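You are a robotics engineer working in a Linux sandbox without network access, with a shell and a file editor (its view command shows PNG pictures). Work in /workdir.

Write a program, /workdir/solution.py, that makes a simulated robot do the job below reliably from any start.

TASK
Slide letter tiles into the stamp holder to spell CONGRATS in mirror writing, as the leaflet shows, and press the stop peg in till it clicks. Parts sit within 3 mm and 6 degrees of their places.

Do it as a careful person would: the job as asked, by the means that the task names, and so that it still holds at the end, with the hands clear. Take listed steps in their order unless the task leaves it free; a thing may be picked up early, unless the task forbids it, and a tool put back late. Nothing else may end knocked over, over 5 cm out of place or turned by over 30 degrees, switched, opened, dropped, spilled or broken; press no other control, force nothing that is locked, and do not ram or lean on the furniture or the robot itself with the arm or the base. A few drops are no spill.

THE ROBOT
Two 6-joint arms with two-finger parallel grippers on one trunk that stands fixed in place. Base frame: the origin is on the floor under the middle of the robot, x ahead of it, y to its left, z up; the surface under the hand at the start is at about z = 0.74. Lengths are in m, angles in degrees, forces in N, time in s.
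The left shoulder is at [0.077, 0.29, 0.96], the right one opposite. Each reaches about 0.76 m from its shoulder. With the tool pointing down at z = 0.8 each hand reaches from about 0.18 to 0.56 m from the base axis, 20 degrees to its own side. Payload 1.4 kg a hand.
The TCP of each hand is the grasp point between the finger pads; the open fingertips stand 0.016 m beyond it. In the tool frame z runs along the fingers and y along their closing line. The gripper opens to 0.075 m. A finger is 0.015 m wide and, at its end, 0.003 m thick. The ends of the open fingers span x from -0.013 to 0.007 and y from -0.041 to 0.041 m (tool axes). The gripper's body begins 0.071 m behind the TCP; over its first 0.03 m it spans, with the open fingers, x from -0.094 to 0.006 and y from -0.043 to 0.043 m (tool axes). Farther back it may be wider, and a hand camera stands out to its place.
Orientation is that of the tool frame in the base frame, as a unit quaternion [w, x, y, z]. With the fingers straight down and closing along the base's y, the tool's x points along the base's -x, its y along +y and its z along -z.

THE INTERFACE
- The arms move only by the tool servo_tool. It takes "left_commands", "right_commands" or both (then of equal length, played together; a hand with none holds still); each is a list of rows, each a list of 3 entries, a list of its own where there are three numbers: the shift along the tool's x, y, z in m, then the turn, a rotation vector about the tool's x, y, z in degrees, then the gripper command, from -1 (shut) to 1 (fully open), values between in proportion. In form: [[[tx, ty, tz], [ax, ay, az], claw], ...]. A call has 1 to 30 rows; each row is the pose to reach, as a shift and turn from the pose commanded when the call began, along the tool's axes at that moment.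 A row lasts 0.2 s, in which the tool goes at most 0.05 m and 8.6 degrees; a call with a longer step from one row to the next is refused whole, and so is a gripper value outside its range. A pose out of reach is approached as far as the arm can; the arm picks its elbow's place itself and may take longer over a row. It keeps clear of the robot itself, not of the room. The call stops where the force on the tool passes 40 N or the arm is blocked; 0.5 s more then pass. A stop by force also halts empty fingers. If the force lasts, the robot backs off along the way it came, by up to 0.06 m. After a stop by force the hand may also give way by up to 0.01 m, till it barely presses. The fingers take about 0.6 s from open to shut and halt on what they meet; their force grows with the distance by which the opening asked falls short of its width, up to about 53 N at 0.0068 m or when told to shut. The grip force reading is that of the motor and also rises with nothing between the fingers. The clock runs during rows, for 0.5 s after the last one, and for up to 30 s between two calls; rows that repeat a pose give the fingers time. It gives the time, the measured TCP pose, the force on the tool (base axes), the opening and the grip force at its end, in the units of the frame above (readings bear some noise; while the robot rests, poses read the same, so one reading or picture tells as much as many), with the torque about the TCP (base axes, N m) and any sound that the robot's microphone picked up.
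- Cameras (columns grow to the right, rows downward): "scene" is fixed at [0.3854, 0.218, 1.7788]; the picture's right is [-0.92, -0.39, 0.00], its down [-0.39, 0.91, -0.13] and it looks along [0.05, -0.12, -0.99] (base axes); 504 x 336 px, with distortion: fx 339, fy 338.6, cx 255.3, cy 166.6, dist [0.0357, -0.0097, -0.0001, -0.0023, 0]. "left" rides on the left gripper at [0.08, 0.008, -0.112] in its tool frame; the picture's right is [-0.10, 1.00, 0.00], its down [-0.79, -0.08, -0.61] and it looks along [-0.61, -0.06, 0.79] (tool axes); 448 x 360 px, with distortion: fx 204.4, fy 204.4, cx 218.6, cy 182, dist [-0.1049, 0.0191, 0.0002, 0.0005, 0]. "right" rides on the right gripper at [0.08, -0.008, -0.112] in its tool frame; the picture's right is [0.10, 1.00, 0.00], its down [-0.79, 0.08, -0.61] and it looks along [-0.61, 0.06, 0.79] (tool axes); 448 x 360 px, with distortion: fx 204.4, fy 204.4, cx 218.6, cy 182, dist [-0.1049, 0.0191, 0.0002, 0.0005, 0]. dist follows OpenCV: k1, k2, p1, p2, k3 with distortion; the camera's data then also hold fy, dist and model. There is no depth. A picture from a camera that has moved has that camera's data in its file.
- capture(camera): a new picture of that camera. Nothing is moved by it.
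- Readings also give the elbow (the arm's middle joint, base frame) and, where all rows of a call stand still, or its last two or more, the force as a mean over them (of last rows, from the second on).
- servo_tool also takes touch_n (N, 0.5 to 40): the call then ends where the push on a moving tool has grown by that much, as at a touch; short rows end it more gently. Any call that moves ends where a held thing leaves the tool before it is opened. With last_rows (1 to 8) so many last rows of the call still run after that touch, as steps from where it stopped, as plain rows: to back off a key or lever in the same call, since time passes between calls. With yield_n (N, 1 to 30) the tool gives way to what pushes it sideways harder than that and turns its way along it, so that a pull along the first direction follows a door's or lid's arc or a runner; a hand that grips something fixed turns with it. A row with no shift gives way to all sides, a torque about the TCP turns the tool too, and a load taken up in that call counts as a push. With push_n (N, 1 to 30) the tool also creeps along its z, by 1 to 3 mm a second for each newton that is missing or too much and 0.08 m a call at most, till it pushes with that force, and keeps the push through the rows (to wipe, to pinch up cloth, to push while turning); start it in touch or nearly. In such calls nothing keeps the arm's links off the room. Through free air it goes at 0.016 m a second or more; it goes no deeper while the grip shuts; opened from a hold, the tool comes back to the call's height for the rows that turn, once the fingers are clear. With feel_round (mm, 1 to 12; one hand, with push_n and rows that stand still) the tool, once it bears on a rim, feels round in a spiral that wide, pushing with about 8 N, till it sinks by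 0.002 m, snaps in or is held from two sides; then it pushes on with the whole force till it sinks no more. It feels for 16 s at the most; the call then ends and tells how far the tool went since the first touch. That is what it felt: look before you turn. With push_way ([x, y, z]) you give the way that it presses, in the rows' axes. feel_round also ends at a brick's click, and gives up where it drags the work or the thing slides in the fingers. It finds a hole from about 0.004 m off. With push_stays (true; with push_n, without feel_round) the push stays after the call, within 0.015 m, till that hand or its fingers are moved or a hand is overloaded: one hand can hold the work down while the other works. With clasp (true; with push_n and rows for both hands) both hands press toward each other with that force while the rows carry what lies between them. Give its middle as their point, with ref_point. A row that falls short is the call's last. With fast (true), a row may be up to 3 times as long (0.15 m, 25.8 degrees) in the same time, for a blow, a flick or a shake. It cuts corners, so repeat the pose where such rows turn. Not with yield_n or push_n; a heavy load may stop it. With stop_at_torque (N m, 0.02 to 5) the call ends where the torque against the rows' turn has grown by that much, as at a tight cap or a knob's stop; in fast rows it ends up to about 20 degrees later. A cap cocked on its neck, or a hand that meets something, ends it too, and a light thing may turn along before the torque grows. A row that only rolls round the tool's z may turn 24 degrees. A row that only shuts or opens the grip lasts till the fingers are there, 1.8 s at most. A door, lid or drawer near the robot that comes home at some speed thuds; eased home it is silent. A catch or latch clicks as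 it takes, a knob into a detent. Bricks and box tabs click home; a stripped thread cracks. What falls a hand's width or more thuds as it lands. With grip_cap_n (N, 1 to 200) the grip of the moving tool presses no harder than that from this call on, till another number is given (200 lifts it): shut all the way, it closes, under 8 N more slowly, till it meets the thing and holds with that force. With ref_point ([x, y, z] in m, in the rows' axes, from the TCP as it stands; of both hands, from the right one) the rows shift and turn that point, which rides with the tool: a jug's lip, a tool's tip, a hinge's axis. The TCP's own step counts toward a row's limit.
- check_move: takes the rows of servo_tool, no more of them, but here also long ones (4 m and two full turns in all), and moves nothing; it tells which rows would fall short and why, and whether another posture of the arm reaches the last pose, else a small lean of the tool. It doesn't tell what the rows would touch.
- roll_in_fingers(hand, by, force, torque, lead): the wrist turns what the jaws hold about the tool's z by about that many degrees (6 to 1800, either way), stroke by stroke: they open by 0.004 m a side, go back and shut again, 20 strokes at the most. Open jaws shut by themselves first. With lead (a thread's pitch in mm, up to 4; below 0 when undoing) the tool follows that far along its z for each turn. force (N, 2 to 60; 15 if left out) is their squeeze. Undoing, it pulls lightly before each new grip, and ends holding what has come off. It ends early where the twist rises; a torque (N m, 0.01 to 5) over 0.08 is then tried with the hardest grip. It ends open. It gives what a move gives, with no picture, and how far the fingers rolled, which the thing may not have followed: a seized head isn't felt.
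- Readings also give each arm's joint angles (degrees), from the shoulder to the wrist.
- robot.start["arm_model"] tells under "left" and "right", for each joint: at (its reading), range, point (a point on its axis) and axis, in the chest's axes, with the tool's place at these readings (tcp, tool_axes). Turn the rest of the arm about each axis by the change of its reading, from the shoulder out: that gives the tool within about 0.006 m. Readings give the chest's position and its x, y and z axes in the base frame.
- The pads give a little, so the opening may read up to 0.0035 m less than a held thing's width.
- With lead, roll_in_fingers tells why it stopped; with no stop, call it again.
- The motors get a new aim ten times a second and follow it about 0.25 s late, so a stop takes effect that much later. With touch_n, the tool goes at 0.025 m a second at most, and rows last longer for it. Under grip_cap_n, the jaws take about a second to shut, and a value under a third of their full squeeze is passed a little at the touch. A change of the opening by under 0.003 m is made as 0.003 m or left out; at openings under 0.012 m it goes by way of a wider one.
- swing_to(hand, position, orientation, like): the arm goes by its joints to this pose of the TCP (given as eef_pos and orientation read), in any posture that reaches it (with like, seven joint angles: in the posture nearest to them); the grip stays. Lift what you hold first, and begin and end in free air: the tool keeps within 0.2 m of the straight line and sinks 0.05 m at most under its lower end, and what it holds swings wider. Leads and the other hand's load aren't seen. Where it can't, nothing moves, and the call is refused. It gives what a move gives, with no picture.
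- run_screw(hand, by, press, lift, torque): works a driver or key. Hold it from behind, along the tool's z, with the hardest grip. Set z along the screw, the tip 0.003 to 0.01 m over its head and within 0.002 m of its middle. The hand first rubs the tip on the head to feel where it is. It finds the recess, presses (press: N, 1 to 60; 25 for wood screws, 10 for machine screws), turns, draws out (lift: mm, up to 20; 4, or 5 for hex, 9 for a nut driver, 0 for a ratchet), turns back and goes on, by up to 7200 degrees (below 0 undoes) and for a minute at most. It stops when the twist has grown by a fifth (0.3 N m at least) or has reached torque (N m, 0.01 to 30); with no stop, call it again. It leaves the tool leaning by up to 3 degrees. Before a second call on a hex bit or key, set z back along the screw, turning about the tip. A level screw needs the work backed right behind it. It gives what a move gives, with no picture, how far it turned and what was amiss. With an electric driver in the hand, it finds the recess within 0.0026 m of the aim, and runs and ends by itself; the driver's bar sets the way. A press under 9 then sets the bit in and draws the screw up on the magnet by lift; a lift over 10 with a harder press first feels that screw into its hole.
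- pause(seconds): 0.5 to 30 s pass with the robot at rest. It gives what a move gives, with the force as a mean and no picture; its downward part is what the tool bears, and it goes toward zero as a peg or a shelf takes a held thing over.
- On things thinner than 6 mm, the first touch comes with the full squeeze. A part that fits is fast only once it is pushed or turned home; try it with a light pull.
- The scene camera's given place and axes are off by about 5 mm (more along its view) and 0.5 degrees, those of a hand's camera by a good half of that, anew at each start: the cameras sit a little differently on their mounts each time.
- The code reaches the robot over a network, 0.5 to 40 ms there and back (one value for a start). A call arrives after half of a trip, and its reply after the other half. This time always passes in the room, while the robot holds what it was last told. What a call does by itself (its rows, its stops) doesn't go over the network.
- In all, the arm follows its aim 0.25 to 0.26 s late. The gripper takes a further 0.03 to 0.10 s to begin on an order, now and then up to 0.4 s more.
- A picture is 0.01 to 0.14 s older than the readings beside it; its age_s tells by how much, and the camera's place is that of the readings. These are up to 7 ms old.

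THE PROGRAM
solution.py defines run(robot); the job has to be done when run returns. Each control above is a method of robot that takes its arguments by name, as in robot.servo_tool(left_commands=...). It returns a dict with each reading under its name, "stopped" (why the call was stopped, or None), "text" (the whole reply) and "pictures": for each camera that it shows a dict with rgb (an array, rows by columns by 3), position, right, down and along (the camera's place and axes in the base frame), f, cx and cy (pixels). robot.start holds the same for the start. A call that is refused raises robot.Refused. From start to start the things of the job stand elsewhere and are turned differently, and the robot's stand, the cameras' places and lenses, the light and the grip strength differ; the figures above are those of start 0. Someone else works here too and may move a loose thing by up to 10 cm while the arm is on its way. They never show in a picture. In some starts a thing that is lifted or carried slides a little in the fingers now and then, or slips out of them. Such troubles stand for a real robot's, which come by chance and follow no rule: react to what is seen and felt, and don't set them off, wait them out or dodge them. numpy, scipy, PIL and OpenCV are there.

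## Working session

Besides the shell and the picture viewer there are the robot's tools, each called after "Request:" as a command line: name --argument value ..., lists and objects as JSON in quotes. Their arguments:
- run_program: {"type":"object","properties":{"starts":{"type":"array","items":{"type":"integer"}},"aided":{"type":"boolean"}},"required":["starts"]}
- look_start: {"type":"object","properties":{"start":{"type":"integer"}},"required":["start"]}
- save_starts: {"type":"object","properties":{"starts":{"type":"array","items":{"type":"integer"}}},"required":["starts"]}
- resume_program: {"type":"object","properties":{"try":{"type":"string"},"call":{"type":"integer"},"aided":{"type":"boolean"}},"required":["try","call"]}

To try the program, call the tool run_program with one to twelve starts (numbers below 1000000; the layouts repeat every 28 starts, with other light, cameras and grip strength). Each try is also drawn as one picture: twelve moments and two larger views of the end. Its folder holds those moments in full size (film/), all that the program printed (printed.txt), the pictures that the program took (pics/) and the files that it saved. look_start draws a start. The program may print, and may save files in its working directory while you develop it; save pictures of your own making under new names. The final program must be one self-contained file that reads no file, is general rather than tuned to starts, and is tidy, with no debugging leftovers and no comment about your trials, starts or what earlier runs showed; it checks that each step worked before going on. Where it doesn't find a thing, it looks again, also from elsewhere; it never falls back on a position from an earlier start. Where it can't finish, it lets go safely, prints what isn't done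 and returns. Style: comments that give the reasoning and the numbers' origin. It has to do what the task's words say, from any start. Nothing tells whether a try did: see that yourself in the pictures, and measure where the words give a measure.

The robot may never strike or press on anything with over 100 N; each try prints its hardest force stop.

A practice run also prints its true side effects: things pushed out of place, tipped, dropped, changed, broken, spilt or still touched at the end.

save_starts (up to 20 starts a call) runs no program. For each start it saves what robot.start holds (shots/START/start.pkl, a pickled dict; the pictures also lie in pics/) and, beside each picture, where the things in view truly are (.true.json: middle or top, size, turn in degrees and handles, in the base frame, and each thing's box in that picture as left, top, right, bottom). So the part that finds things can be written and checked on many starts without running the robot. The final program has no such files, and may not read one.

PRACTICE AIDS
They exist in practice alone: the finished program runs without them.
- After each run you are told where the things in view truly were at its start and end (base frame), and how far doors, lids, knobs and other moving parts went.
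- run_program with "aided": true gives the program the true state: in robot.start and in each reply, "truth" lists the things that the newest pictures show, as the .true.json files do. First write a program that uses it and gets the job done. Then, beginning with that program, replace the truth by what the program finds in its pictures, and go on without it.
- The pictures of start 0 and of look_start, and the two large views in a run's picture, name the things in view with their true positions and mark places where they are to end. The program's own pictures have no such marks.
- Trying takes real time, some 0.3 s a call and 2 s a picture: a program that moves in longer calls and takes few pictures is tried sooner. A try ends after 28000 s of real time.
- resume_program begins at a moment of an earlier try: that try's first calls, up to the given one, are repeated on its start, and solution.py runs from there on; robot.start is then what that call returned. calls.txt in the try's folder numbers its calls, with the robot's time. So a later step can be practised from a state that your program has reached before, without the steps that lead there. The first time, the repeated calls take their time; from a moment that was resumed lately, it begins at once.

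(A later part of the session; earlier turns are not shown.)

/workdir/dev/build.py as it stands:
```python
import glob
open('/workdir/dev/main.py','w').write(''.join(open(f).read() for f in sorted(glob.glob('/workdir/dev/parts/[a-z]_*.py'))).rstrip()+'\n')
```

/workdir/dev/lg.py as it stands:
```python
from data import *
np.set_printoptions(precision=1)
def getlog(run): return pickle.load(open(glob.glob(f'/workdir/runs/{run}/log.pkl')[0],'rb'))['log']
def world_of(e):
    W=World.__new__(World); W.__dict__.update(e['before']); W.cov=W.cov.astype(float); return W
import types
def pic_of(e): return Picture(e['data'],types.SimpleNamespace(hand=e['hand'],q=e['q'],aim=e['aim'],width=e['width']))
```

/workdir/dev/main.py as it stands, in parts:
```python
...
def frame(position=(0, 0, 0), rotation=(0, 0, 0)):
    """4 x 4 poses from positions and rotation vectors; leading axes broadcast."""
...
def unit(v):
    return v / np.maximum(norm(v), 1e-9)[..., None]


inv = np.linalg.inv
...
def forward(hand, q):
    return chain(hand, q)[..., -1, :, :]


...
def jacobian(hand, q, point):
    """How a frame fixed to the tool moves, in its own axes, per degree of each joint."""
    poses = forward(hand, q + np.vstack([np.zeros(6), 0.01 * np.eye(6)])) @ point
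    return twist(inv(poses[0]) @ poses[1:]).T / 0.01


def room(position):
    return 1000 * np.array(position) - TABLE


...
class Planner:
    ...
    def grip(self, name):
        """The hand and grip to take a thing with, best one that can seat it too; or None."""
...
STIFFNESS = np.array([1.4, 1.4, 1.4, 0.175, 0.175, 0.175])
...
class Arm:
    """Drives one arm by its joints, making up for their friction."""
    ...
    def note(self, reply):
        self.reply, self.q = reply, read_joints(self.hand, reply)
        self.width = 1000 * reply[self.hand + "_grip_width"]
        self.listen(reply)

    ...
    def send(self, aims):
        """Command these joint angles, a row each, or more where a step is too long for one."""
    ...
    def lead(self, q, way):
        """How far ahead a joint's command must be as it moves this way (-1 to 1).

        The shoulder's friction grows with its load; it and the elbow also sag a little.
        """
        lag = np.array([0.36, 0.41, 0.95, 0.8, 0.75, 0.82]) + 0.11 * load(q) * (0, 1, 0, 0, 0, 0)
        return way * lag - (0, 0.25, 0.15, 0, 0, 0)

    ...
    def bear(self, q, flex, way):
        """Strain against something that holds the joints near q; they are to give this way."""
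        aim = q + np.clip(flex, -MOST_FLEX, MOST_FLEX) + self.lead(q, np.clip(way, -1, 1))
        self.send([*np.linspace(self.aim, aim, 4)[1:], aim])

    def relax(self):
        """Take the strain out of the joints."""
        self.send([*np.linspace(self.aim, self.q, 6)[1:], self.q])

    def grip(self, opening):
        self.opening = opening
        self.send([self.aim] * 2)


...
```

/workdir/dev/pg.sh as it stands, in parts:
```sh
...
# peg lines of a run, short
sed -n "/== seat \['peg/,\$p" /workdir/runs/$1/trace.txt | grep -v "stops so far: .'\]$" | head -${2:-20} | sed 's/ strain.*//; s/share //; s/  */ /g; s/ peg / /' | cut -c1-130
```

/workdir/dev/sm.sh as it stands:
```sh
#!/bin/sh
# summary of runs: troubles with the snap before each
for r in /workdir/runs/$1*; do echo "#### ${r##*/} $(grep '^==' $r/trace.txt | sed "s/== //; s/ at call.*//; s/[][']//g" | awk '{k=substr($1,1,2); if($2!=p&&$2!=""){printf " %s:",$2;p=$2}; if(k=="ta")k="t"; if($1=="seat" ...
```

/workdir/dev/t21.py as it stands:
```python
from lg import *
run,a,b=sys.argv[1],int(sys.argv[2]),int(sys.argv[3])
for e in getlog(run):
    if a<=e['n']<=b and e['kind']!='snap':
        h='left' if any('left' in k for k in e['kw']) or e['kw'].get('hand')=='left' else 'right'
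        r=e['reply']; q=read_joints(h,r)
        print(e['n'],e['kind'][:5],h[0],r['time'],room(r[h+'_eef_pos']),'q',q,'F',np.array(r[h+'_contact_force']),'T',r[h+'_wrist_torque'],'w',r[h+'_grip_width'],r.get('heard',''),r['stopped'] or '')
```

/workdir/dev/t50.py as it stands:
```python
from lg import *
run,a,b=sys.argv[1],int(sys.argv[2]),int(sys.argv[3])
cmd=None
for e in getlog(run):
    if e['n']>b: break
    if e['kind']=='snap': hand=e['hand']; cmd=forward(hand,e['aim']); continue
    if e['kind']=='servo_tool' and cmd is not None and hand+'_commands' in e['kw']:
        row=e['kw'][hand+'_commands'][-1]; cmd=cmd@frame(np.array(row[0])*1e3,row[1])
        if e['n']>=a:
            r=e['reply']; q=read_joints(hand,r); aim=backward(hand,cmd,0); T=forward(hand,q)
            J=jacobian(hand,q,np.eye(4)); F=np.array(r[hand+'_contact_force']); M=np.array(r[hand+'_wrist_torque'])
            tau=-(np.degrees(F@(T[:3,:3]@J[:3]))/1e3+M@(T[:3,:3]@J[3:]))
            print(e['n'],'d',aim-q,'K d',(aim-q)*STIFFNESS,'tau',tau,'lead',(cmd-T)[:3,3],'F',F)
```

```bash
cd /workdir; sh dev/sm.sh 035 | cut -c1-330; grep -n "peg\|^!!\|call " runs/035_start91/trace.txt | awk -F: '$1>150' | sed 's/  */ /g; s/ strain.*//' | grep -v "^[0-9]*:== [st][elk][aik][td]* \['[A-Z]" | grep -n "" | sed -n '1,1p' >/dev/null; awk '/== take \[.peg/{p=1} p' runs/035_start91/trace.txt | sed 's/  */ /g; s/ strain.*//' | cut -c1-125 | head -60
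```

```text
#### 035_start60 su, S:t,s,p, T:t,s,st,t,s,p, A:t,re,t,s,p, R:t,s,p, G:t,s,p, N:t,s,p, O:t,s,p, C:t,s,p, peg:t,s,pr,
 223 approach l A w53.7 share 0.00 h 0.91 est [ -55.9 108.4 0. -0. -0. -108.1]  << A ?
  call 589 servo_tool ['heard: snap']
end {}
cpu 54 calls 597
#### 035_start67 su, S:se,t,dr,se,t,s,p, T:t,s,p, A:t,s,p, R:t,s,p, G:t,s,p, N:t,s,p, O:t,s,p, C:t,s,p, peg:t,s,pr,
  call 576 servo_tool ['heard: snap']
end {}
cpu 57 calls 584
#### 035_start71 su, S:t,s,p, T:t,s,p, A:t,s,p, R:t,s,p, G:t,s,p, N:t,s,p, O:t,dr,se,t,s,p, C:t,s,p, peg:t,s,pr,
  call 560 servo_tool ['heard: snap']
end {}
cpu 53 calls 568
#### 035_start74 su, S:se,t,s,p, T:t,s,p, A:t,s,p, R:t,s,st,t,s,p, G:t,dr,se,t,s,p, N:t,s,p, O:t,s,p, C:t,dr,t,re,t,s,st,t,s,p, peg:t,s,pr,
  call 531 servo_tool ['stopped in row 7 (left hand): the held thing left the tool; the commanded pose is now the measured one']
 529 approach l C w54.5 share 1.00 h -1.00 est [-123.6 190.3 0. 0. 0. 162.4]  << stopped in row 7 (left hand): the held 
  call 669 servo_tool ['heard: snap']
end {}
cpu 57 calls 678
#### 035_start78 su,H, S:t,s,st,t,s,p, T:t,s,p, A:t,s,st,t,s,p, R:t,s,st,t,s,p, G:t,s,re,s,st,t,s,p, N:t,s,st,t,s,p, O:t,s,p, C:t,s,p, peg:t,s,pr,H,
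 531 seat l G w21.0 share 0.92 h 0.86 est [122. -22.9 19.1 -5.4 -4.4 0.7]  << G did not go into its seat
  call 817 servo_tool ['heard: snap']
end {}
cpu 65 calls 852
#### 035_start91 su,H, S:t,s,p, T:t,s,p,re,p, A:t,s,p,re,p, R:t,s,st,t,s,p,re,p, G:t,s,re,s,p, N:t,re,t,s,p, O:t,s,p, C:t,s,p, peg:t,s,pr,pr,re,s,pr,re,s,pr,pr,re,s,pu,t,re,se,re,se,re,se,re,se,re,
 210 slide l T w53.5 share 0.95 h 0.95 est [-64.4 -0. 14. 0. 0. -1.3]  << T stopped short
 291 slide l A w54.3 share 0.96 h 0.93 est [-43.7 -0. 14. 0. 0. -1. ]  << A stopped short
 405 slide l R w54.3 share 1.00 h 0.95 est [-18.7 -0.3 14. 0. 0. -1.4]  << R stopped short
  call 453 servo_tool ['stopped in row 5 (left hand): the force on the tool passed its limit at 40 N (the readings are from after the stop); the comma
 445 seat l G w21.0 share 0.86 h 0.85 est [106.1 -3. 17.6 -0.3 -0.1 0. ]  << stopped in row 5 (left hand): the force
  call 531 servo_tool ['stopped in row 3 (left hand): the force on the tool passed its limit at 40 N (the readings are from after the stop); the comma
 529 approach l N w54.0 share 0.83 h -1.00 est [ -38.8 -301.5 0. 0. 0. 70.5]  << stopped in row 3 (left hand): the force
  call 775 servo_tool ['stopped in row 4 (left hand): the arm was blocked; the commanded pose is now the measured one']
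  call 814 servo_tool ['stopped in row 4 (left hand): the arm was blocked; the commanded pose is now the measured one']
 865 seat l peg w20.2 share 1.00 h 0.87 est [88.1 5.5 26.8 0.3 -0.4 0.7]  << peg did not go into its seat
 971 seat l peg w20.4 share 1.00 h 0.97 est [87.7 2.8 12.9 -0.2 -0.8 -0. ]  << peg did not go into its seat
1101 seat l peg w20.2 share 0.92 h 0.92 est [86.4 -0.2 9.8 -0.1 -0.7 -0.1]  << peg did not go into its seat
1114 approach l peg w54.3 share 0.00 h -1.00 est [ -43.1 -492.3 6. 0. 0. -58.9]  << peg ?
1165 search r peg w37.8  << peg was not found
1215 search l peg w54.3  << peg was not found
1267 search l peg w54.3  << peg was not found
end {}
cpu 89 calls 1332
== take ['peg'] at call 722
 726 approach l peg w54.3 share 1.00 h -1.00 est [ -44.2 -492.3 6. 0. 0. 30.7] F [-1.2 3.8 -1.2]
 730 approach l peg w54.3 share 1.00 h -1.00 est [ -44.2 -492.3 6. 0. 0. 30.7] F [ 0.5 -0.2 3. ]
 734 take l peg w20.4 share 1.00 h -1.00 inhand [16.2 0.1 33.8] F [ 1.3 -2. -1.5]
== seat ['peg'] at call 734
 738 seat l peg w20.2 share 1.00 h 0.96 est [86.9 -4.1 34.1 -0.2 1.1 -0.5] F [ 2.2 -0.5 1.6]
 741 seat l peg w20.2 share 0.86 h 0.85 est [89.2 -3.7 14.3 -0.2 0.6 -0.1] F [ 1.6 -0.7 1.3]
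 751 seat l peg w20.2 share 1.00 h 0.93 est [90.3 0.6 26.9 -0.6 0.4 0.8] F [ 4.5 -1.8 -1.5]
 755 seat l peg w20.2 share 1.00 h 0.91 est [86.2 -0.1 17.1 -0.7 1.3 0.8] F [-4. 1.5 1.2]
 762 seat l peg w20.2 share 1.00 h 0.87 est [88.5 0.7 20.3 -1. -0. -4.8] F [ 0.1 0. -1.1]
 772 seat l peg w20.2 share 1.00 h 0.89 est [86.4 -0.3 12.6 -0. 0.2 0. ] F [ 7.3 -3.4 0.2]
== press ['peg'] at call 772
 call 775 servo_tool ['stopped in row 4 (left hand): the arm was blocked; the commanded pose is now the measured one']
 777 seat l peg w20.2 share 1.00 h 0.89 est [86.5 -0.2 10.7 -0. -0.3 0.1] F [-3.8 1.5 1.2]
 780 seat l peg w20.2 share 1.00 h 0.89 est [86.6 -0.2 10.6 -0.2 1. 0.2] F [-10.2 3.6 0.3]
 790 seat l peg w20.2 share 1.00 h 0.88 est [83.5 -0.5 17.1 -0.2 1.9 0.2] F [ 2. -1.3 -0.5]
 800 seat l peg w20.2 share 1.00 h 0.93 est [96.7 1.7 31.3 -0.2 -1.5 1.1] F [ 3.8 -1.9 -1.2]
 807 seat l peg w20.2 share 0.93 h 0.86 est [86.6 -0.6 17.6 -0.2 0.4 0.3] F [ 4.4 -1.6 -0.7]
 810 seat l peg w20.2 share 1.00 h 0.89 est [86.4 -0.2 11.6 0. 0.3 -0.1] F [ 2.6 -1.2 5.6]
== press ['peg'] at call 810
 call 814 servo_tool ['stopped in row 4 (left hand): the arm was blocked; the commanded pose is now the measured one']
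 816 seat l peg w20.2 share 1.00 h 0.91 est [86.3 -0.2 9.4 0.1 -0.1 -0.2] F [-7.6 2.1 -0.4]
 819 seat l peg w20.2 share 1.00 h 0.88 est [86.5 -0.2 8.8 -0.2 1. 0. ] F [-8.6 3.1 1.3]
 829 seat l peg w20.2 share 1.00 h 0.86 est [89.4 1.5 21.5 -0.2 -0.3 1.4] F [ 5.4 -2.1 -0.7]
 841 seat l peg w20.2 share 0.78 h 0.73 est [95.4 0.1 14.8 0.4 -0.6 -2.6] F [-3.2 0.8 -1.1]
 851 seat l peg w20.2 share 1.00 h 0.75 est [95.1 3. 27.5 0.4 -1. -0.5] F [-5.4 0.5 2.8]
 863 seat l peg w20.2 share 1.00 h 0.89 est [88.3 5.6 26.6 0.3 -0.6 0.7] F [-8.1 4. 1.2]
 865 seat l peg w20.2 share 1.00 h 0.87 est [88.1 5.5 26.8 0.3 -0.4 0.7] F [-7.4 3. 0.1]
!! trouble peg did not go into its seat
== recover [] at call 865
 871 recover l peg w20.2 share 1.00 h 0.74 est [92. 3.4 32.4 -0.1 2.6 0.5] F [ 4.9 -2.7 1.7]
== seat ['peg'] at call 871
 875 seat l peg w20.2 share 1.00 h 0.90 est [84. 2.2 28.2 -0.1 2. 0.4] F [ 3. -1.1 1.4]
 878 seat l peg w20.2 share 1.00 h 0.90 est [90.7 2.7 23.1 0.2 0.3 0.4] F [ 6.9 -2.5 2.6]
 888 seat l peg w20.2 share 1.00 h 0.90 est [92.7 0.9 23.8 0.7 -1.6 -1.8] F [ 5.8 -1.5 6.6]
 898 seat l peg w20.2 share 0.95 h 0.90 est [91.6 1.6 23.7 0.2 -1.5 0.8] F [ 5. -1.6 6.4]
 908 seat l peg w20.2 share 0.95 h 0.91 est [90.8 1.6 23.9 0.4 -1.3 2.1] F [ 1.9 -0.2 5.6]
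 919 seat l peg w20.2 share 1.00 h 0.93 est [90.2 -1.6 11.4 0.2 -0.9 -0.1] F [-4.2 0.5 2.1]
 921 seat l peg w20.2 share 1.00 h 0.88 est [90.4 -1.6 11.2 0.2 -1.1 -0.1] F [-4.4 1.7 1.5]
 924 seat l peg w20.2 share 1.00 h 0.95 est [88.3 -2. 13.3 -0.1 0.7 -0.2] F [ 3.3 -0.8 -2. ]
 932 seat l peg w20.2 share 1.00 h 0.86 est [88.1 1. 16.5 -0.8 0.2 3.3] F [ 5.7 -1.7 -1.5]
 942 seat l peg w20.2 share 1.00 h 0.92 est [87.9 1. 18.2 0.3 0.4 -0.8] F [ 0.5 -1.4 0.8]
 945 seat l peg w20.2 share 1.00 h 0.95 est [87.8 0.5 18.1 -0.2 0.3 -0.1] F [-3. 0.4 0. ]
 948 seat l peg w20.2 share 1.00 h 0.92 est [88. 0.6 12.4 -0.1 -0.5 -0.2] F [1.3 0.1 1.2]
== press ['peg'] at call 948
 call 952 servo_tool ['stopped in row 4 (left hand): the arm was blocked; the commanded pose is now the measured one']
 954 seat l peg w20.2 share 1.00 h 0.97 est [88.2 0.4 12.4 -0. -1.1 -0.3] F [-4.1 2.7 1. ]
 957 seat l peg w20.4 share 1.00 h 0.92 est [88.9 0.3 12.6 -0.3 0.5 0. ] F [-8.7 4. 1.2]
 966 seat l peg w20.4 share 1.00 h 0.89 est [86.4 0.6 16.4 -0.1 0.7 -3.8] F [ 7.8 -3.6 -1.3]
 969 seat l peg w20.4 share 1.00 h 0.94 est [87.8 2.8 12.9 -0.2 -0.3 0. ] F [ 7.1 -1.8 0.9]
 971 seat l peg w20.4 share 1.00 h 0.97 est [87.7 2.8 12.9 -0.2 -0.8 -0. ] F [ 7.4 -2.5 -0.4]
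!! trouble peg did not go into its seat
== recover [] at call 971
 976 recover l peg w20.2 share 1.00 h 0.93 est [84.4 2.7 38.8 -0.4 -1.2 0.1] F [ 0.2 -0.2 -0.8]
== seat ['peg'] at call 976
 980 seat l peg w20.2 share 1.00 h 0.90 est [85.8 3.2 34.2 -0.2 1. 0.3] F [ 6.3 -2.7 0.5]
 984 seat l peg w20.2 share 1.00 h 0.92 est [88.7 2.8 16.3 -0.1 0.2 0.5] F [ 0.9 -0.8 1. ]
 995 seat l peg w20.2 share 1.00 h 0.89 est [90. 0.7 26.2 -0.3 0.6 -2.8] F [ 2.8 -1.7 0.1]
1002 seat l peg w20.2 share 1.00 h 0.94 est [86.1 -0.7 16.6 -0.5 0.6 -7.9] F [ 1.3 -0.8 2.1]
1010 seat l peg w20.2 share 1.00 h 0.90 est [87.9 1. 19.8 -1. 0.3 -6.2] F [ 2.5 -1.4 -2. ]
```

```bash
cd /workdir/dev; python t21.py 035_start91 738 777 | grep servo | sed 's/  */ /g; s/ T \[.*w / /' | cut -c1-150 | head -32; python t50.py 035_start91 773 775 | sed 's/  */ /g'; python t50.py 035_start91 811 814 | sed 's/  */ /g'; python t50.py 035_start91 949 952 | sed 's/  */ /g'; grep -m3 -A6 "== draw" ../runs/035_start91/trace.txt | cut -c1-60 | head -8;  grep wall ../runs/035_start91/trace.txt
```

```text
739 servo l 1180.7 [638.5 72.4 58.7] q [-20.4 68.7 43.7 31.5 6.5 9.5] F [ 1.9 -1.6 1.7] 0.0202 
742 servo l 1183.4 [638.3 74.3 60.3] q [-20.2 68.4 43.8 31.9 6.5 9.4] F [ 8.7 -2.8 -0.6] 0.0202 
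743 servo l 1185.1 [637.3 77.4 60.5] q [-20.1 68.1 44.2 32.2 6.6 11.7] F [ 5.9 -3.1 -1.7] 0.0202 
744 servo l 1186.7 [638. 77.1 65.9] q [-20.1 67.7 43.9 32.7 6.5 11.3] F [ 0.1 0.8 -2.1] 0.0202 
745 servo l 1188.2 [642.4 75.6 71.9] q [-20.1 67.7 43. 32.5 6.5 10.7] F [ 1.6 -0.8 -2.2] 0.0202 
746 servo l 1189.9 [644.3 75.3 60.5] q [-20. 69. 43.1 30.9 6.5 10. ] F [-6.5 2.9 0.6] 0.0202 
747 servo l 1191.4 [638.8 77.1 61.4] q [-20. 68.6 42.9 32.9 6.4 9.4] F [ 5.7 -2.5 -2.1] 0.0202 
748 servo l 1193.0 [637.6 77.4 61.6] q [-20. 68.5 43.1 33.1 6.5 8.9] F [ 1.8 -1.9 -1.8] 0.0202 
749 servo l 1194.5 [642.6 75.9 73.5] q [-19.9 68.3 41.2 34. 6.5 8.9] F [ 4.4 -1.1 -1.1] 0.0202 
752 servo l 1197.4 [639.6 76.8 62.8] q [-19.9 69.1 41.6 33.8 6.5 8.9] F [-4.2 0.9 0.9] 0.0202 
756 servo l 1201.1 [638.1 76.9 57.5] q [-19.9 69.6 41.6 33.9 7.7 12.5] F [ 2.6 -1.3 1.2] 0.0202 
757 servo l 1202.9 [639.7 76.9 64.6] q [-19.9 69. 41.4 34.2 7.9 13. ] F [-2.6 0.1 -2.4] 0.0202 
758 servo l 1204.4 [639.2 77.2 64.8] q [-19.2 68.9 41.7 34.3 11.3 17.3] F [-0.7 -0.5 -1.3] 0.0202 
759 servo l 1205.9 [642.1 78.8 66.1] q [-19.1 68.8 41.7 33.6 10.4 15.6] F [-0.3 -0.6 -1.6] 0.0202 
760 servo l 1207.5 [641.6 78.2 66.6] q [-19.1 68.8 41.7 33.6 10.4 14. ] F [-0.3 0.4 -1.3] 0.0202 
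763 servo l 1210.2 [641.1 74.5 66.6] q [-20.3 68.9 41.4 33.6 5.4 7.8] F [ 4.2 -0.5 -1.3] 0.0202 
764 servo l 1211.7 [636.9 72.9 65.1] q [-20.3 68.9 41.4 34.5 7.1 10.9] F [ 7.8 -2. 0. ] 0.0202 
765 servo l 1213.2 [636.6 72. 65.6] q [-20.4 68.8 41.6 34.3 7.3 10.4] F [ 2.1 -0.4 -0.3] 0.0202 
766 servo l 1214.8 [639.2 71.5 66.6] q [-20.4 68.7 41.8 33.5 7.3 11.2] F [ 1.5 0. -2.2] 0.0202 
767 servo l 1216.3 [640. 72.1 66.9] q [-20.4 68.7 41.8 33.3 5.9 7.5] F [ 0.4 -0.8 -0.9] 0.0202 
768 servo l 1217.8 [639.7 71.4 67.2] q [-20.4 68.8 41.5 33.6 7. 10.3] F [ 5.8 -1.8 -1.5] 0.0202 
769 servo l 1219.3 [637.3 72.3 65.5] q [-20.4 68.8 41.7 34.2 6.9 10.8] F [ 4.4 -1.7 -2.1] 0.0202 
770 servo l 1221.9 [638.4 76.2 58.9] q [-20.1 67.6 45.8 30.2 6.4 9.7] F [ 7.9 -2.8 0.8] 0.0202 
773 servo l 1224.4 [636.7 76.1 52.8] q [-20.2 68.1 46.2 29.8 6.4 9.7] F [ 2.1 -0.6 8.6] 0.0202 
774 servo l 1225.7 [636.5 76.4 51.2] q [-20.2 68.3 46.1 29.9 6.3 9.7] F [ 3.2 -0.6 11.3] 0.0202 
775 servo l 1227.5 [636.7 75.5 54.4] q [-20.2 67.6 46.9 29.3 6.4 9.7] F [-5.2 2.6 2.1] the measured one
773 d [ 0.1 3.8 2. 4.6 -0.7 0. ] K d [ 0.1 5.3 2.7 0.8 -0.1 0. ] tau [-0.1 5.5 3.6 1.4 -0. -0. ] lead [-37.3 16.9 -56.2] F [ 2.1 -0.6 8.6]
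774 d [ 0.1 4.8 2.8 6.3 -1. 0. ] K d [ 0.2 6.8 3.9 1.1 -0.2 0. ] tau [-0.4 7.2 4.8 1.8 0. -0. ] lead [-52. 23.3 -72.5] F [ 3.2 -0.6 11.3]
775 d [ 0.2 6.8 2.8 8.5 -1.4 0.1] K d [ 0.2 9.5 3.9 1.5 -0.2 0. ] tau [-0.3 0.3 -0.8 -1.1 0. 0.1] lead [-67.6 31.1 -92.5] F [-5.2 2.6 2.1]
811 d [ 0. 3.8 2.4 3.7 -0.6 0.1] K d [ 0. 5.4 3.4 0.6 -0.1 0. ] tau [ 0.7 4.4 1.5 -0.7 -0.3 0.1] lead [-36.5 15.6 -57.9] F [-7.2 1.5 9.4]
812 d [ 0.1 4.7 3.8 5. -0.9 0.1] K d [ 0.1 6.6 5.3 0.9 -0.2 0. ] tau [-0.2 8.3 5.4 2. -0.1 -0.1] lead [-51. 22.7 -74.2] F [ 3.3 -0.9 13. ]
813 d [ 0.1 5.9 4.1 6.7 -1.3 0.2] K d [ 0.1 8.2 5.7 1.2 -0.2 0. ] tau [ 0.5 8.4 4.3 0.6 -0.3 0.1] lead [-64.2 28.8 -87.5] F [-3.9 0.7 15. ]
814 d [ 0.1 8.2 3.7 9.3 -1.7 0.2] K d [ 0.1 11.5 5.1 1.6 -0.3 0. ] tau [-0.1 -0.9 -1.6 -1.5 0. 0. ] lead [ -81.4 36.3 -108.7] F [-6.4 2.6 0.3]
949 d [-0. 3.7 2.5 4.4 -0.8 -0.1] K d [-0. 5.2 3.5 0.8 -0.1 -0. ] tau [-1. 6. 4.1 1.7 0.2 -0.1] lead [-39.9 17. -59.4] F [3.7 0.3 9.2]
950 d [-0. 4.8 3.4 6.3 -1.3 -0. ] K d [-0. 6.7 4.7 1.1 -0.2 -0. ] tau [-0.7 8.8 5.7 2.1 0. -0.1] lead [-55.6 23.8 -76.3] F [ 2.8 0.1 14.1]
951 d [ 0.1 6.3 3.3 8.6 -1.6 -0. ] K d [ 0.1 8.9 4.6 1.5 -0.3 -0. ] tau [-0.1 10.3 6.7 2.5 -0.1 -0.1] lead [-70.2 31.2 -91.5] F [ 3. -0.9 16.4]
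952 d [-0. 8.4 3.5 11. -1.9 0. ] K d [-0. 11.8 4.9 1.9 -0.3 0. ] tau [ 0.4 1.5 -0.1 -0.8 -0.1 0.1] lead [ -89.1 38.4 -113.2] F [-5.2 1.4 4.1]
== draw [] at call 60
  67 approach l holder w75.0 share 0.89 h 0.89 est [-0. -0. 
  71 approach l holder w75.0 share 0.87 h 0.87 est [0. 0. 0.
  77 approach l holder w75.0 share 0.93 h 0.93 est [ 0.  0. 
  99 draw l  w75.0  F [-0.3  0.1 -2.2] strain [-0.1 -2.  -1.
== take ['S'] at call 99
 102 approach l S w53.8 share 0.96 h -1.00 est [  -5.1 -194.
   wall 0 [69.5 71.9  0. ] 594.5879157008501 missing set()
```

```bash
cd /workdir/dev; cat > xp1.py <<'EOF'

def run(robot):
    np.set_printoptions(suppress=True, precision=1)
    arm = Arm(robot, 'left'); arm.opening = 0
    arm.aim = np.array(AIM)
    q = arm.q; T = forward('left', q); point = np.array([16., 0, 34])
    moves = T[:3, :3] @ jacobian('left', q, frame(point))[:3]
    flex = np.degrees(-Z @ moves) / 1000 / STIFFNESS
    def say(tag):
        r = arm.reply
        print(tag, r['time'], room(r['left_eef_pos']), arm.q, r['left_contact_force'], r.get('heard'), [l for l in r['text'].split('\n') if not l.startswith(('time', 'left_', 'right_', 'chest', 'head pan', 'left joints', 'right joints', 'stops so far'))])
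    say('start')
    for f in (5, 9): arm.bear(q, f * flex, f * flex); say(f)
    cmd = forward('left', arm.aim)
    way = unit((inv(cmd) @ forward('left', arm.aim + 10 * flex))[:3, 3]); print('way', cmd[:3, :3] @ way)
    for n in (18, 24, 30):
        arm.note(robot.servo_tool(left_commands=[[[0, 0, 0], [0, 0, 0], -1]] * 25, push_n=n, push_way=way.tolist())); say(f'push{n}')
        if arm.clicked: break
    arm.note(robot.pause(seconds=1)); say('pause')
    arm.note(robot.servo_tool(left_commands=[[[0, 0, 0], [0, 0, 0], -1]] * 3)); say('still')
EOF
python - <<'EOF'
from lg import *
e=[e for e in getlog('035_start91') if e['n']==772][0]
open('/workdir/solution.py','w').write(open('main.py').read()+f"\nAIM={e['aim'].tolist()}\n"+open('xp1.py').read())
EOF
```

```text
(no output)
```

Request:
resume_program --try "035_start91" --call 772

```text
start 91: the program ran to its end; ended at 1245 s after 7 calls; force stops 2, the hardest at 40 N; side effects: stamp t is still touched; stamp stop is still touched; picture: runs/036_start91/film.png
truly, at the start (base frame, m): stamp holder middle [0.627, 0.096, 0.751], turned -31.0 degrees; letter s tile middle [0.464, -0.039, 0.752], turned -97.0 degrees; letter t tile middle [0.271, -0.117, 0.752], turned -110.0 degrees; letter a tile middle [0.533, -0.014, 0.752], turned -72.0 degrees; letter r tile middle [0.227, -0.025, 0.752], turned 124.0 degrees; letter g tile middle [0.395, 0.113, 0.752], turned -82.0 degrees; letter n tile middle [0.382, -0.114, 0.752], turned -140.0 degrees; letter o tile middle [0.39, -0.213, 0.752], turned 130.0 degrees; letter c tile middle [0.283, -0.054, 0.752], turned -84.0 degrees; teal stop peg middle [0.278, -0.275, 0.761], turned 145.0 degrees; letter y tile middle [0.332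, -0.24, 0.752], turned -119.0 degrees; peg block middle [0.278, -0.275, 0.747], turned -125.0 degrees; letter e tile middle [0.516, 0.042, 0.752], turned -144.0 degrees; stamp leaflet middle [0.678, -0.24, 0.873], turned -143.0 degrees
truly, at the end (base frame, m): stamp holder middle [0.57, 0.125, 0.751], turned -31.0 degrees; letter s tile middle [0.492, 0.171, 0.766], turned -31.0 degrees; letter t tile middle [0.513, 0.159, 0.766], turned -30.0 degrees; letter a tile middle [0.531, 0.147, 0.766], turned -30.0 degrees; letter r tile middle [0.55, 0.136, 0.766], turned -30.0 degrees; letter g tile middle [0.569, 0.125, 0.766], turned -30.0 degrees; letter n tile middle [0.588, 0.114, 0.766], turned -30.0 degrees; letter o tile middle [0.606, 0.102, 0.766], turned 150.0 degrees; letter c tile middle [0.625, 0.091, 0.766], turned -30.0 degrees; teal stop peg middle [0.648, 0.081, 0.776], turned -154.0 degrees; letter e tile middle [0.516, 0.042, 0.752], turned -144.0 degrees; stamp leaflet middle [0.678, -0.24, 0.873], turned -143.0 degrees; peg block middle [0.278, -0.275, 0.747], turned -126.0 degrees; letter y tile middle [0.332, -0.24, 0.752], turned -119.0 degrees
truly, parts that move: pink box inner wall turns from 90 (shut) to 0 (open) degrees: -0 at the start, -0 to -0 on the way, -0 at the end
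start 1222.9 [638.3  76.1  58.8] [-20.1  67.6  45.9  30.2   6.4   9.7] [8.2, -3.1, 1.0] None ['taken']
5 1224.2 [636.7  76.1  53.3] [-20.2  68.   46.1  30.    6.4   9.7] [0.7, -0.9, 6.6] None []
9 1225.5 [635.4  76.3  50.8] [-20.2  68.3  46.1  30.2   6.4   9.7] [0.0, -0.3, 9.6] None []
way [-0.7  0.3 -0.6]
push18 1231.5 [631.3  77.7  52.5] [-20.2  57.   74.6   0.7   6.4   9.7] [-2.3, 1.6, 2.8] None ['stopped in row 25 (left hand): the arm was blocked; the commanded pose is now the measured one']
push24 1237.1 [634.1  75.7  47.3] [-20.2  56.1  83.5 -14.8   6.7   9.8] [1.8, -2.6, 18.6] None []
push30 1242.7 [636.4  77.3  61.7] [-20.5  53.9  87.5 -20.9   4.8   9.8] [-4.3, 2.0, 9.2] None ['stopped in row 25 (left hand): the arm was blocked (hand on something outside); the commanded pose is now the measured one']
pause 1244.2 [637.   77.   62.6] [-20.6  53.9  87.4 -20.8   4.7   9.8] [-2.9, -0.5, 6.4] None []
still 1245.4 [637.1  76.9  62.8] [-20.6  53.9  87.4 -20.8   4.7   9.8] [-2.7, -0.3, 6.6] None []
```

```bash
cd /workdir/dev; python - <<'EOF'
from lg import *
s=open('xp1.py').read()
s=s[:s.index("    for f in (5, 9)")]+'''    for f in range(9, 37, 3):
        ramp = np.interp(np.arange(1, 13), (0, 5, 8, 12), (5, f, f, 5))
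        try: arm.send(q + np.outer(ramp, flex) + arm.lead(q, np.clip(10 * flex, -1, 1)))
        except Trouble as e: say(f); break
        say(f)
        if arm.clicked: break
    arm.relax(); say('relax'); arm.grip(38)
'''
open('xp2.py','w').write(s)
e=[e for e in getlog('035_start91') if e['n']==772][0]
open('/workdir/solution.py','w').write(open('main.py').read()+f"\nAIM={e['aim'].tolist()}\n"+s)
EOF
```

```text
(no output)
```

Request:
resume_program --try "035_start91" --call 772

```text
start 91: the program ran to its end; ended at 1241 s after 7 calls; force stops 0; side effects: none; picture: runs/037_start91/film.png
truly, at the start (base frame, m): stamp holder middle [0.627, 0.096, 0.751], turned -31.0 degrees; letter s tile middle [0.464, -0.039, 0.752], turned -97.0 degrees; letter t tile middle [0.271, -0.117, 0.752], turned -110.0 degrees; letter a tile middle [0.533, -0.014, 0.752], turned -72.0 degrees; letter r tile middle [0.227, -0.025, 0.752], turned 124.0 degrees; letter g tile middle [0.395, 0.113, 0.752], turned -82.0 degrees; letter n tile middle [0.382, -0.114, 0.752], turned -140.0 degrees; letter o tile middle [0.39, -0.213, 0.752], turned 130.0 degrees; letter c tile middle [0.283, -0.054, 0.752], turned -84.0 degrees; teal stop peg middle [0.278, -0.275, 0.761], turned 145.0 degrees; letter y tile middle [0.332, -0.24, 0.752], turned -119.0 degrees; peg block middle [0.278, -0.275, 0.747], turned -125.0 degrees; letter e tile middle [0.516, 0.042, 0.752], turned -144.0 degrees; stamp leaflet middle [0.678, -0.24, 0.873], turned -143.0 degrees
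truly, at the end (base frame, m): stamp holder middle [0.57, 0.125, 0.751], turned -31.0 degrees; letter s tile middle [0.492, 0.171, 0.766], turned -31.0 degrees; letter t tile middle [0.511, 0.16, 0.766], turned -31.0 degrees; letter a tile middle [0.53, 0.149, 0.766], turned -31.0 degrees; letter r tile middle [0.549, 0.138, 0.766], turned -31.0 degrees; letter g tile middle [0.567, 0.126, 0.766], turned -31.0 degrees; letter n tile middle [0.586, 0.115, 0.766], turned -31.0 degrees; letter o tile middle [0.604, 0.103, 0.766], turned 149.0 degrees; letter c tile middle [0.623, 0.092, 0.766], turned -31.0 degrees; teal stop peg middle [0.644, 0.08, 0.761], turned -156.0 degrees; letter e tile middle [0.516, 0.042, 0.752], turned -144.0 degrees; stamp leaflet middle [0.678, -0.24, 0.873], turned -143.0 degrees; peg block middle [0.278, -0.275, 0.747], turned -126.0 degrees; letter y tile middle [0.332, -0.24, 0.752], turned -119.0 degrees
start 1222.9 [638.3  76.1  58.8] [-20.1  67.6  45.9  30.2   6.4   9.7] [7.7, -2.8, 0.3] None ['taken']
9 1226.2 [636.1  75.4  52.5] [-20.3  68.   46.4  29.7   6.3   9.7] [-4.4, 2.1, 8.4] None []
12 1229.2 [636.6  76.   51.3] [-20.2  68.1  46.5  29.5   6.4   9.7] [-1.1, 0.2, 7.4] None []
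15 1232.1 [636.7  76.4  50.8] [-20.2  68.   46.7  29.3   6.4   9.7] [-0.2, -0.5, 7.7] None []
18 1235.0 [636.   75.6  50.7] [-20.3  68.   46.9  29.2   6.3   9.7] [-4.6, 0.8, 7.5] None []
21 1237.9 [636.4  75.3  47.1] [-20.3  68.4  46.8  28.8   6.3   9.7] [-2.6, 0.8, 6.1] snap ['heard: snap']
relax 1239.7 [637.5  74.8  50.1] [-20.3  68.   47.1  28.5   6.4   9.7] [-5.3, 2.2, 1.0] None []
```

```bash
cd /workdir && ls dev dev/parts && wc -l dev/parts/*.py && cat dev/xp2.py && cat dev/mk.sh
```

```text
dev:
__pycache__
build.py
cal1.py
cal2.py
cal3.py
cal4.py
crop.py
data.py
e1.py
ed.py
fh.py
fit_006_start8.pkl
fit_007_start0.pkl
fit_007_start24.pkl
fit_007_start27.pkl
fit_007_start5.pkl
fit_009_start8.pkl
full.py
glyph.pkl
glyph.py
grip.py
hold1.py
kdata.pkl
kin.py
lay.py
lay2.py
lay3.py
lg.py
m.png
m1.png
main.py
main_pre_tidy.py
mk.sh
mont.py
nudges.pkl
ov.py
ov0.png
ov16.png
parts
parts_017
parts_019
parts_020
parts_022
parts_028
parts_030
parts_031
parts_pre_tidy
pb.py
pegseq.pkl
pg.sh
res.pkl
resume.py
show.py
sm.sh
st1.py
st2.py
st3.py
st_022_start12_peg_take.pkl
st_022_start18_C_take.pkl
st_022_start18_peg_take.pkl
st_022_start22_peg_take.pkl
st_022_start7_peg_take.pkl
st_022_start8_peg_take.pkl
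st_028_start50_S_61.pkl
st_032_start63_S_132.pkl
sv.py
t1.py
t10.py
t11.py
t12.py
t13.py
t14.py
t15.py
t16.py
t17.py
t18.py
t19.py
t2.py
t20.py
t21.py
t22.py
t23.py
t24.py
t25.py
t26.py
t27.py
t28.py
t29.py
t3.py
t30.py
t31.py
t32.py
t33.py
t34.py
t35.py
t36.py
t37.py
t38.py
t39.py
t4.py
t40.py
t41.py
t42.py
t43.py
t44.py
t45.py
t5.py
t50.py
t51.npy
t51.py
t52.pkl
t52.py
t53.py
t54.py
t6.py
t7.py
t8.py
t9.py
tidy1.py
vis.py
wrap.py
xp1.py
xp2.py

dev/parts:
__pycache__
a_geom.py
b_shapes.py
c_picture.py
d_world.py
e_plan.py
f_arm.py
g_job.py
  158 dev/parts/a_geom.py
  166 dev/parts/b_shapes.py
  169 dev/parts/c_picture.py
  415 dev/parts/d_world.py
  367 dev/parts/e_plan.py
  109 dev/parts/f_arm.py
  497 dev/parts/g_job.py
 1881 total

def run(robot):
    np.set_printoptions(suppress=True, precision=1)
    arm = Arm(robot, 'left'); arm.opening = 0
    arm.aim = np.array(AIM)
    q = arm.q; T = forward('left', q); point = np.array([16., 0, 34])
    moves = T[:3, :3] @ jacobian('left', q, frame(point))[:3]
    flex = np.degrees(-Z @ moves) / 1000 / STIFFNESS
    def say(tag):
        r = arm.reply
        print(tag, r['time'], room(r['left_eef_pos']), arm.q, r['left_contact_force'], r.get('heard'), [l for l in r['text'].split('\n') if not l.startswith(('time', 'left_', 'right_', 'chest', 'head pan', 'left joints', 'right joints', 'stops so far'))])
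    say('start')
    for f in range(9, 37, 3):
        ramp = np.interp(np.arange(1, 13), (0, 5, 8, 12), (5, f, f, 5))
        try: arm.send(q + np.outer(ramp, flex) + arm.lead(q, np.clip(10 * flex, -1, 1)))
        except Trouble as e: say(f); break
        say(f)
        if arm.clicked: break
    arm.relax(); say('relax'); arm.grip(38)
#!/bin/sh
cd /workdir; python dev/build.py; cat dev/main.py dev/wrap.py > solution.py; python -c "import ast;ast.parse(open('solution.py').read())" && python -c "import solution" 
```

```bash
cd /workdir && cat dev/parts/f_arm.py
```

```text
# --------------------------------------------------------------------------- motion

# N m per degree by which a joint's command leads it, from force readings under strain.
STIFFNESS = np.array([1.4, 1.4, 1.4, 0.175, 0.175, 0.175])
MOST_FLEX = np.array([15, 15, 15, 11, 11, 11])  # with more, the robot calls the arm blocked


class Arm:
    """Drives one arm by its joints, making up for their friction."""

    def __init__(self, robot, hand):
        self.robot, self.hand, self.clicked = robot, hand, False
        self.note(robot.start)
        self.aim, self.opening, self.parked = self.q, FULL_WIDTH, False
        self.extra = np.zeros(6)

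    def note(self, reply):
        self.reply, self.q = reply, read_joints(self.hand, reply)
        self.width = 1000 * reply[self.hand + "_grip_width"]
        self.listen(reply)

    def listen(self, reply):
        self.clicked |= any(sound in str(reply.get("heard")) for sound in ("click", "snap"))

    def rest(self):
        """Wait till the arm has stopped swinging; stretched out, it may take seconds."""
        for _ in range(10):
            before = self.q
            self.note(self.robot.pause(seconds=0.5))
            if np.abs(self.q - before).max() < 0.15:
                break

    def swing(self, q):
        """Go to these joint angles. Unlike rows, this does not build on the last command."""
        tool, s = forward(self.hand, q), -SIDE[self.hand]
        with contextlib.suppress(self.robot.Refused):  # then the arm stays as it is
            self.note(self.robot.swing_to(
                hand=self.hand, position=((tool[:3, 3] + TABLE) / 1000).tolist(),
                orientation=np.roll(Rotation.from_matrix(tool[:3, :3]).as_quat(), 1).tolist(),
                like=np.array([s * q[0], q[1], 0, q[2], q[3], s * q[4] + 90, s * q[5]]).tolist()))
            self.aim = q

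    def send(self, aims):
        """Command these joint angles, a row each, or more where a step is too long for one."""
        rows = [self.aim]
        for aim in np.clip(aims, LOW - 3, HIGH + 3):
            step = twist(inv(forward(self.hand, rows[-1])) @ forward(self.hand, aim))
            count = int(max(norm(step[:3]) / 40, norm(step[3:]) / 7.5)) + 1
            rows.extend(np.linspace(rows[-1], aim, count + 1)[1:])
        claw = 2 * self.opening / FULL_WIDTH - 1
        for first in range(1, len(rows), 30):
            some = np.array(rows[first:first + 30])
            steps = twist(inv(forward(self.hand, self.aim)) @ forward(self.hand, some))
            commands = [[(step[:3] / 1000).tolist(), step[3:].tolist(), claw] for step in steps]
            try:
                self.note(self.robot.servo_tool(**{self.hand + "_commands": commands}))
            except self.robot.Refused as refusal:
                raise Trouble(str(refusal)) from None
            self.aim, self.parked = some[-1], False
            if self.reply["stopped"]:
                self.aim = self.q
                raise Trouble(self.reply["stopped"])
            if "out of reach" in self.reply["text"]:
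                self.swing(self.q)  # so that the command is known again
                if norm((forward(self.hand, some[-1]) - forward(self.hand, self.q))[:3, 3]) > 25:
                    raise Trouble(f"the {self.hand} hand fell short")
                return self.send(np.reshape(rows[first + 30:], (-1, 6)))

    def lead(self, q, way):
        """How far ahead a joint's command must be as it moves this way (-1 to 1).

        The shoulder's friction grows with its load; it and the elbow also sag a little.
        """
        lag = np.array([0.36, 0.41, 0.95, 0.8, 0.75, 0.82]) + 0.11 * load(q) * (0, 1, 0, 0, 0, 0)
        return way * lag - (0, 0.25, 0.15, 0, 0, 0)

    def follow(self, path):
        """Move through these joint angles and come to rest.

        Stretched out, the arm swings with a period of about four rows; taking the mean
        over as many leaves it still.
        """
        path = np.vstack([[self.q] * 3, path, [path[-1]] * 3])
        path = np.lib.stride_tricks.sliding_window_view(path, 4, 0).mean(-1)
        way = np.clip(np.diff(path, axis=0, prepend=self.q[None]) / 0.02, -1, 1)
        aims = path + self.lead(path, way)
        self.send(np.vstack([aims, aims[-1]]))

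    def nudge(self, step):
        """Move some joints a little; the others stay. Each learns from its shortfall."""
        way, before = np.sign(step), self.q
        loose = self.q + self.lead(self.q, way) + way * self.extra
        self.send(np.where(way, loose + np.outer((0.25, 0.5, 0.75, 1, 1), step), self.aim))
        self.extra = np.clip(self.extra + way * (before + step - self.q) / 2, -0.7, 0.7)

    def bear(self, q, flex, way):
        """Strain against something that holds the joints near q; they are to give this way."""
        aim = q + np.clip(flex, -MOST_FLEX, MOST_FLEX) + self.lead(q, np.clip(way, -1, 1))
        self.send([*np.linspace(self.aim, aim, 4)[1:], aim])

    def relax(self):
        """Take the strain out of the joints."""
        self.send([*np.linspace(self.aim, self.q, 6)[1:], self.q])

    def grip(self, opening):
        self.opening = opening
        self.send([self.aim] * 2)
```

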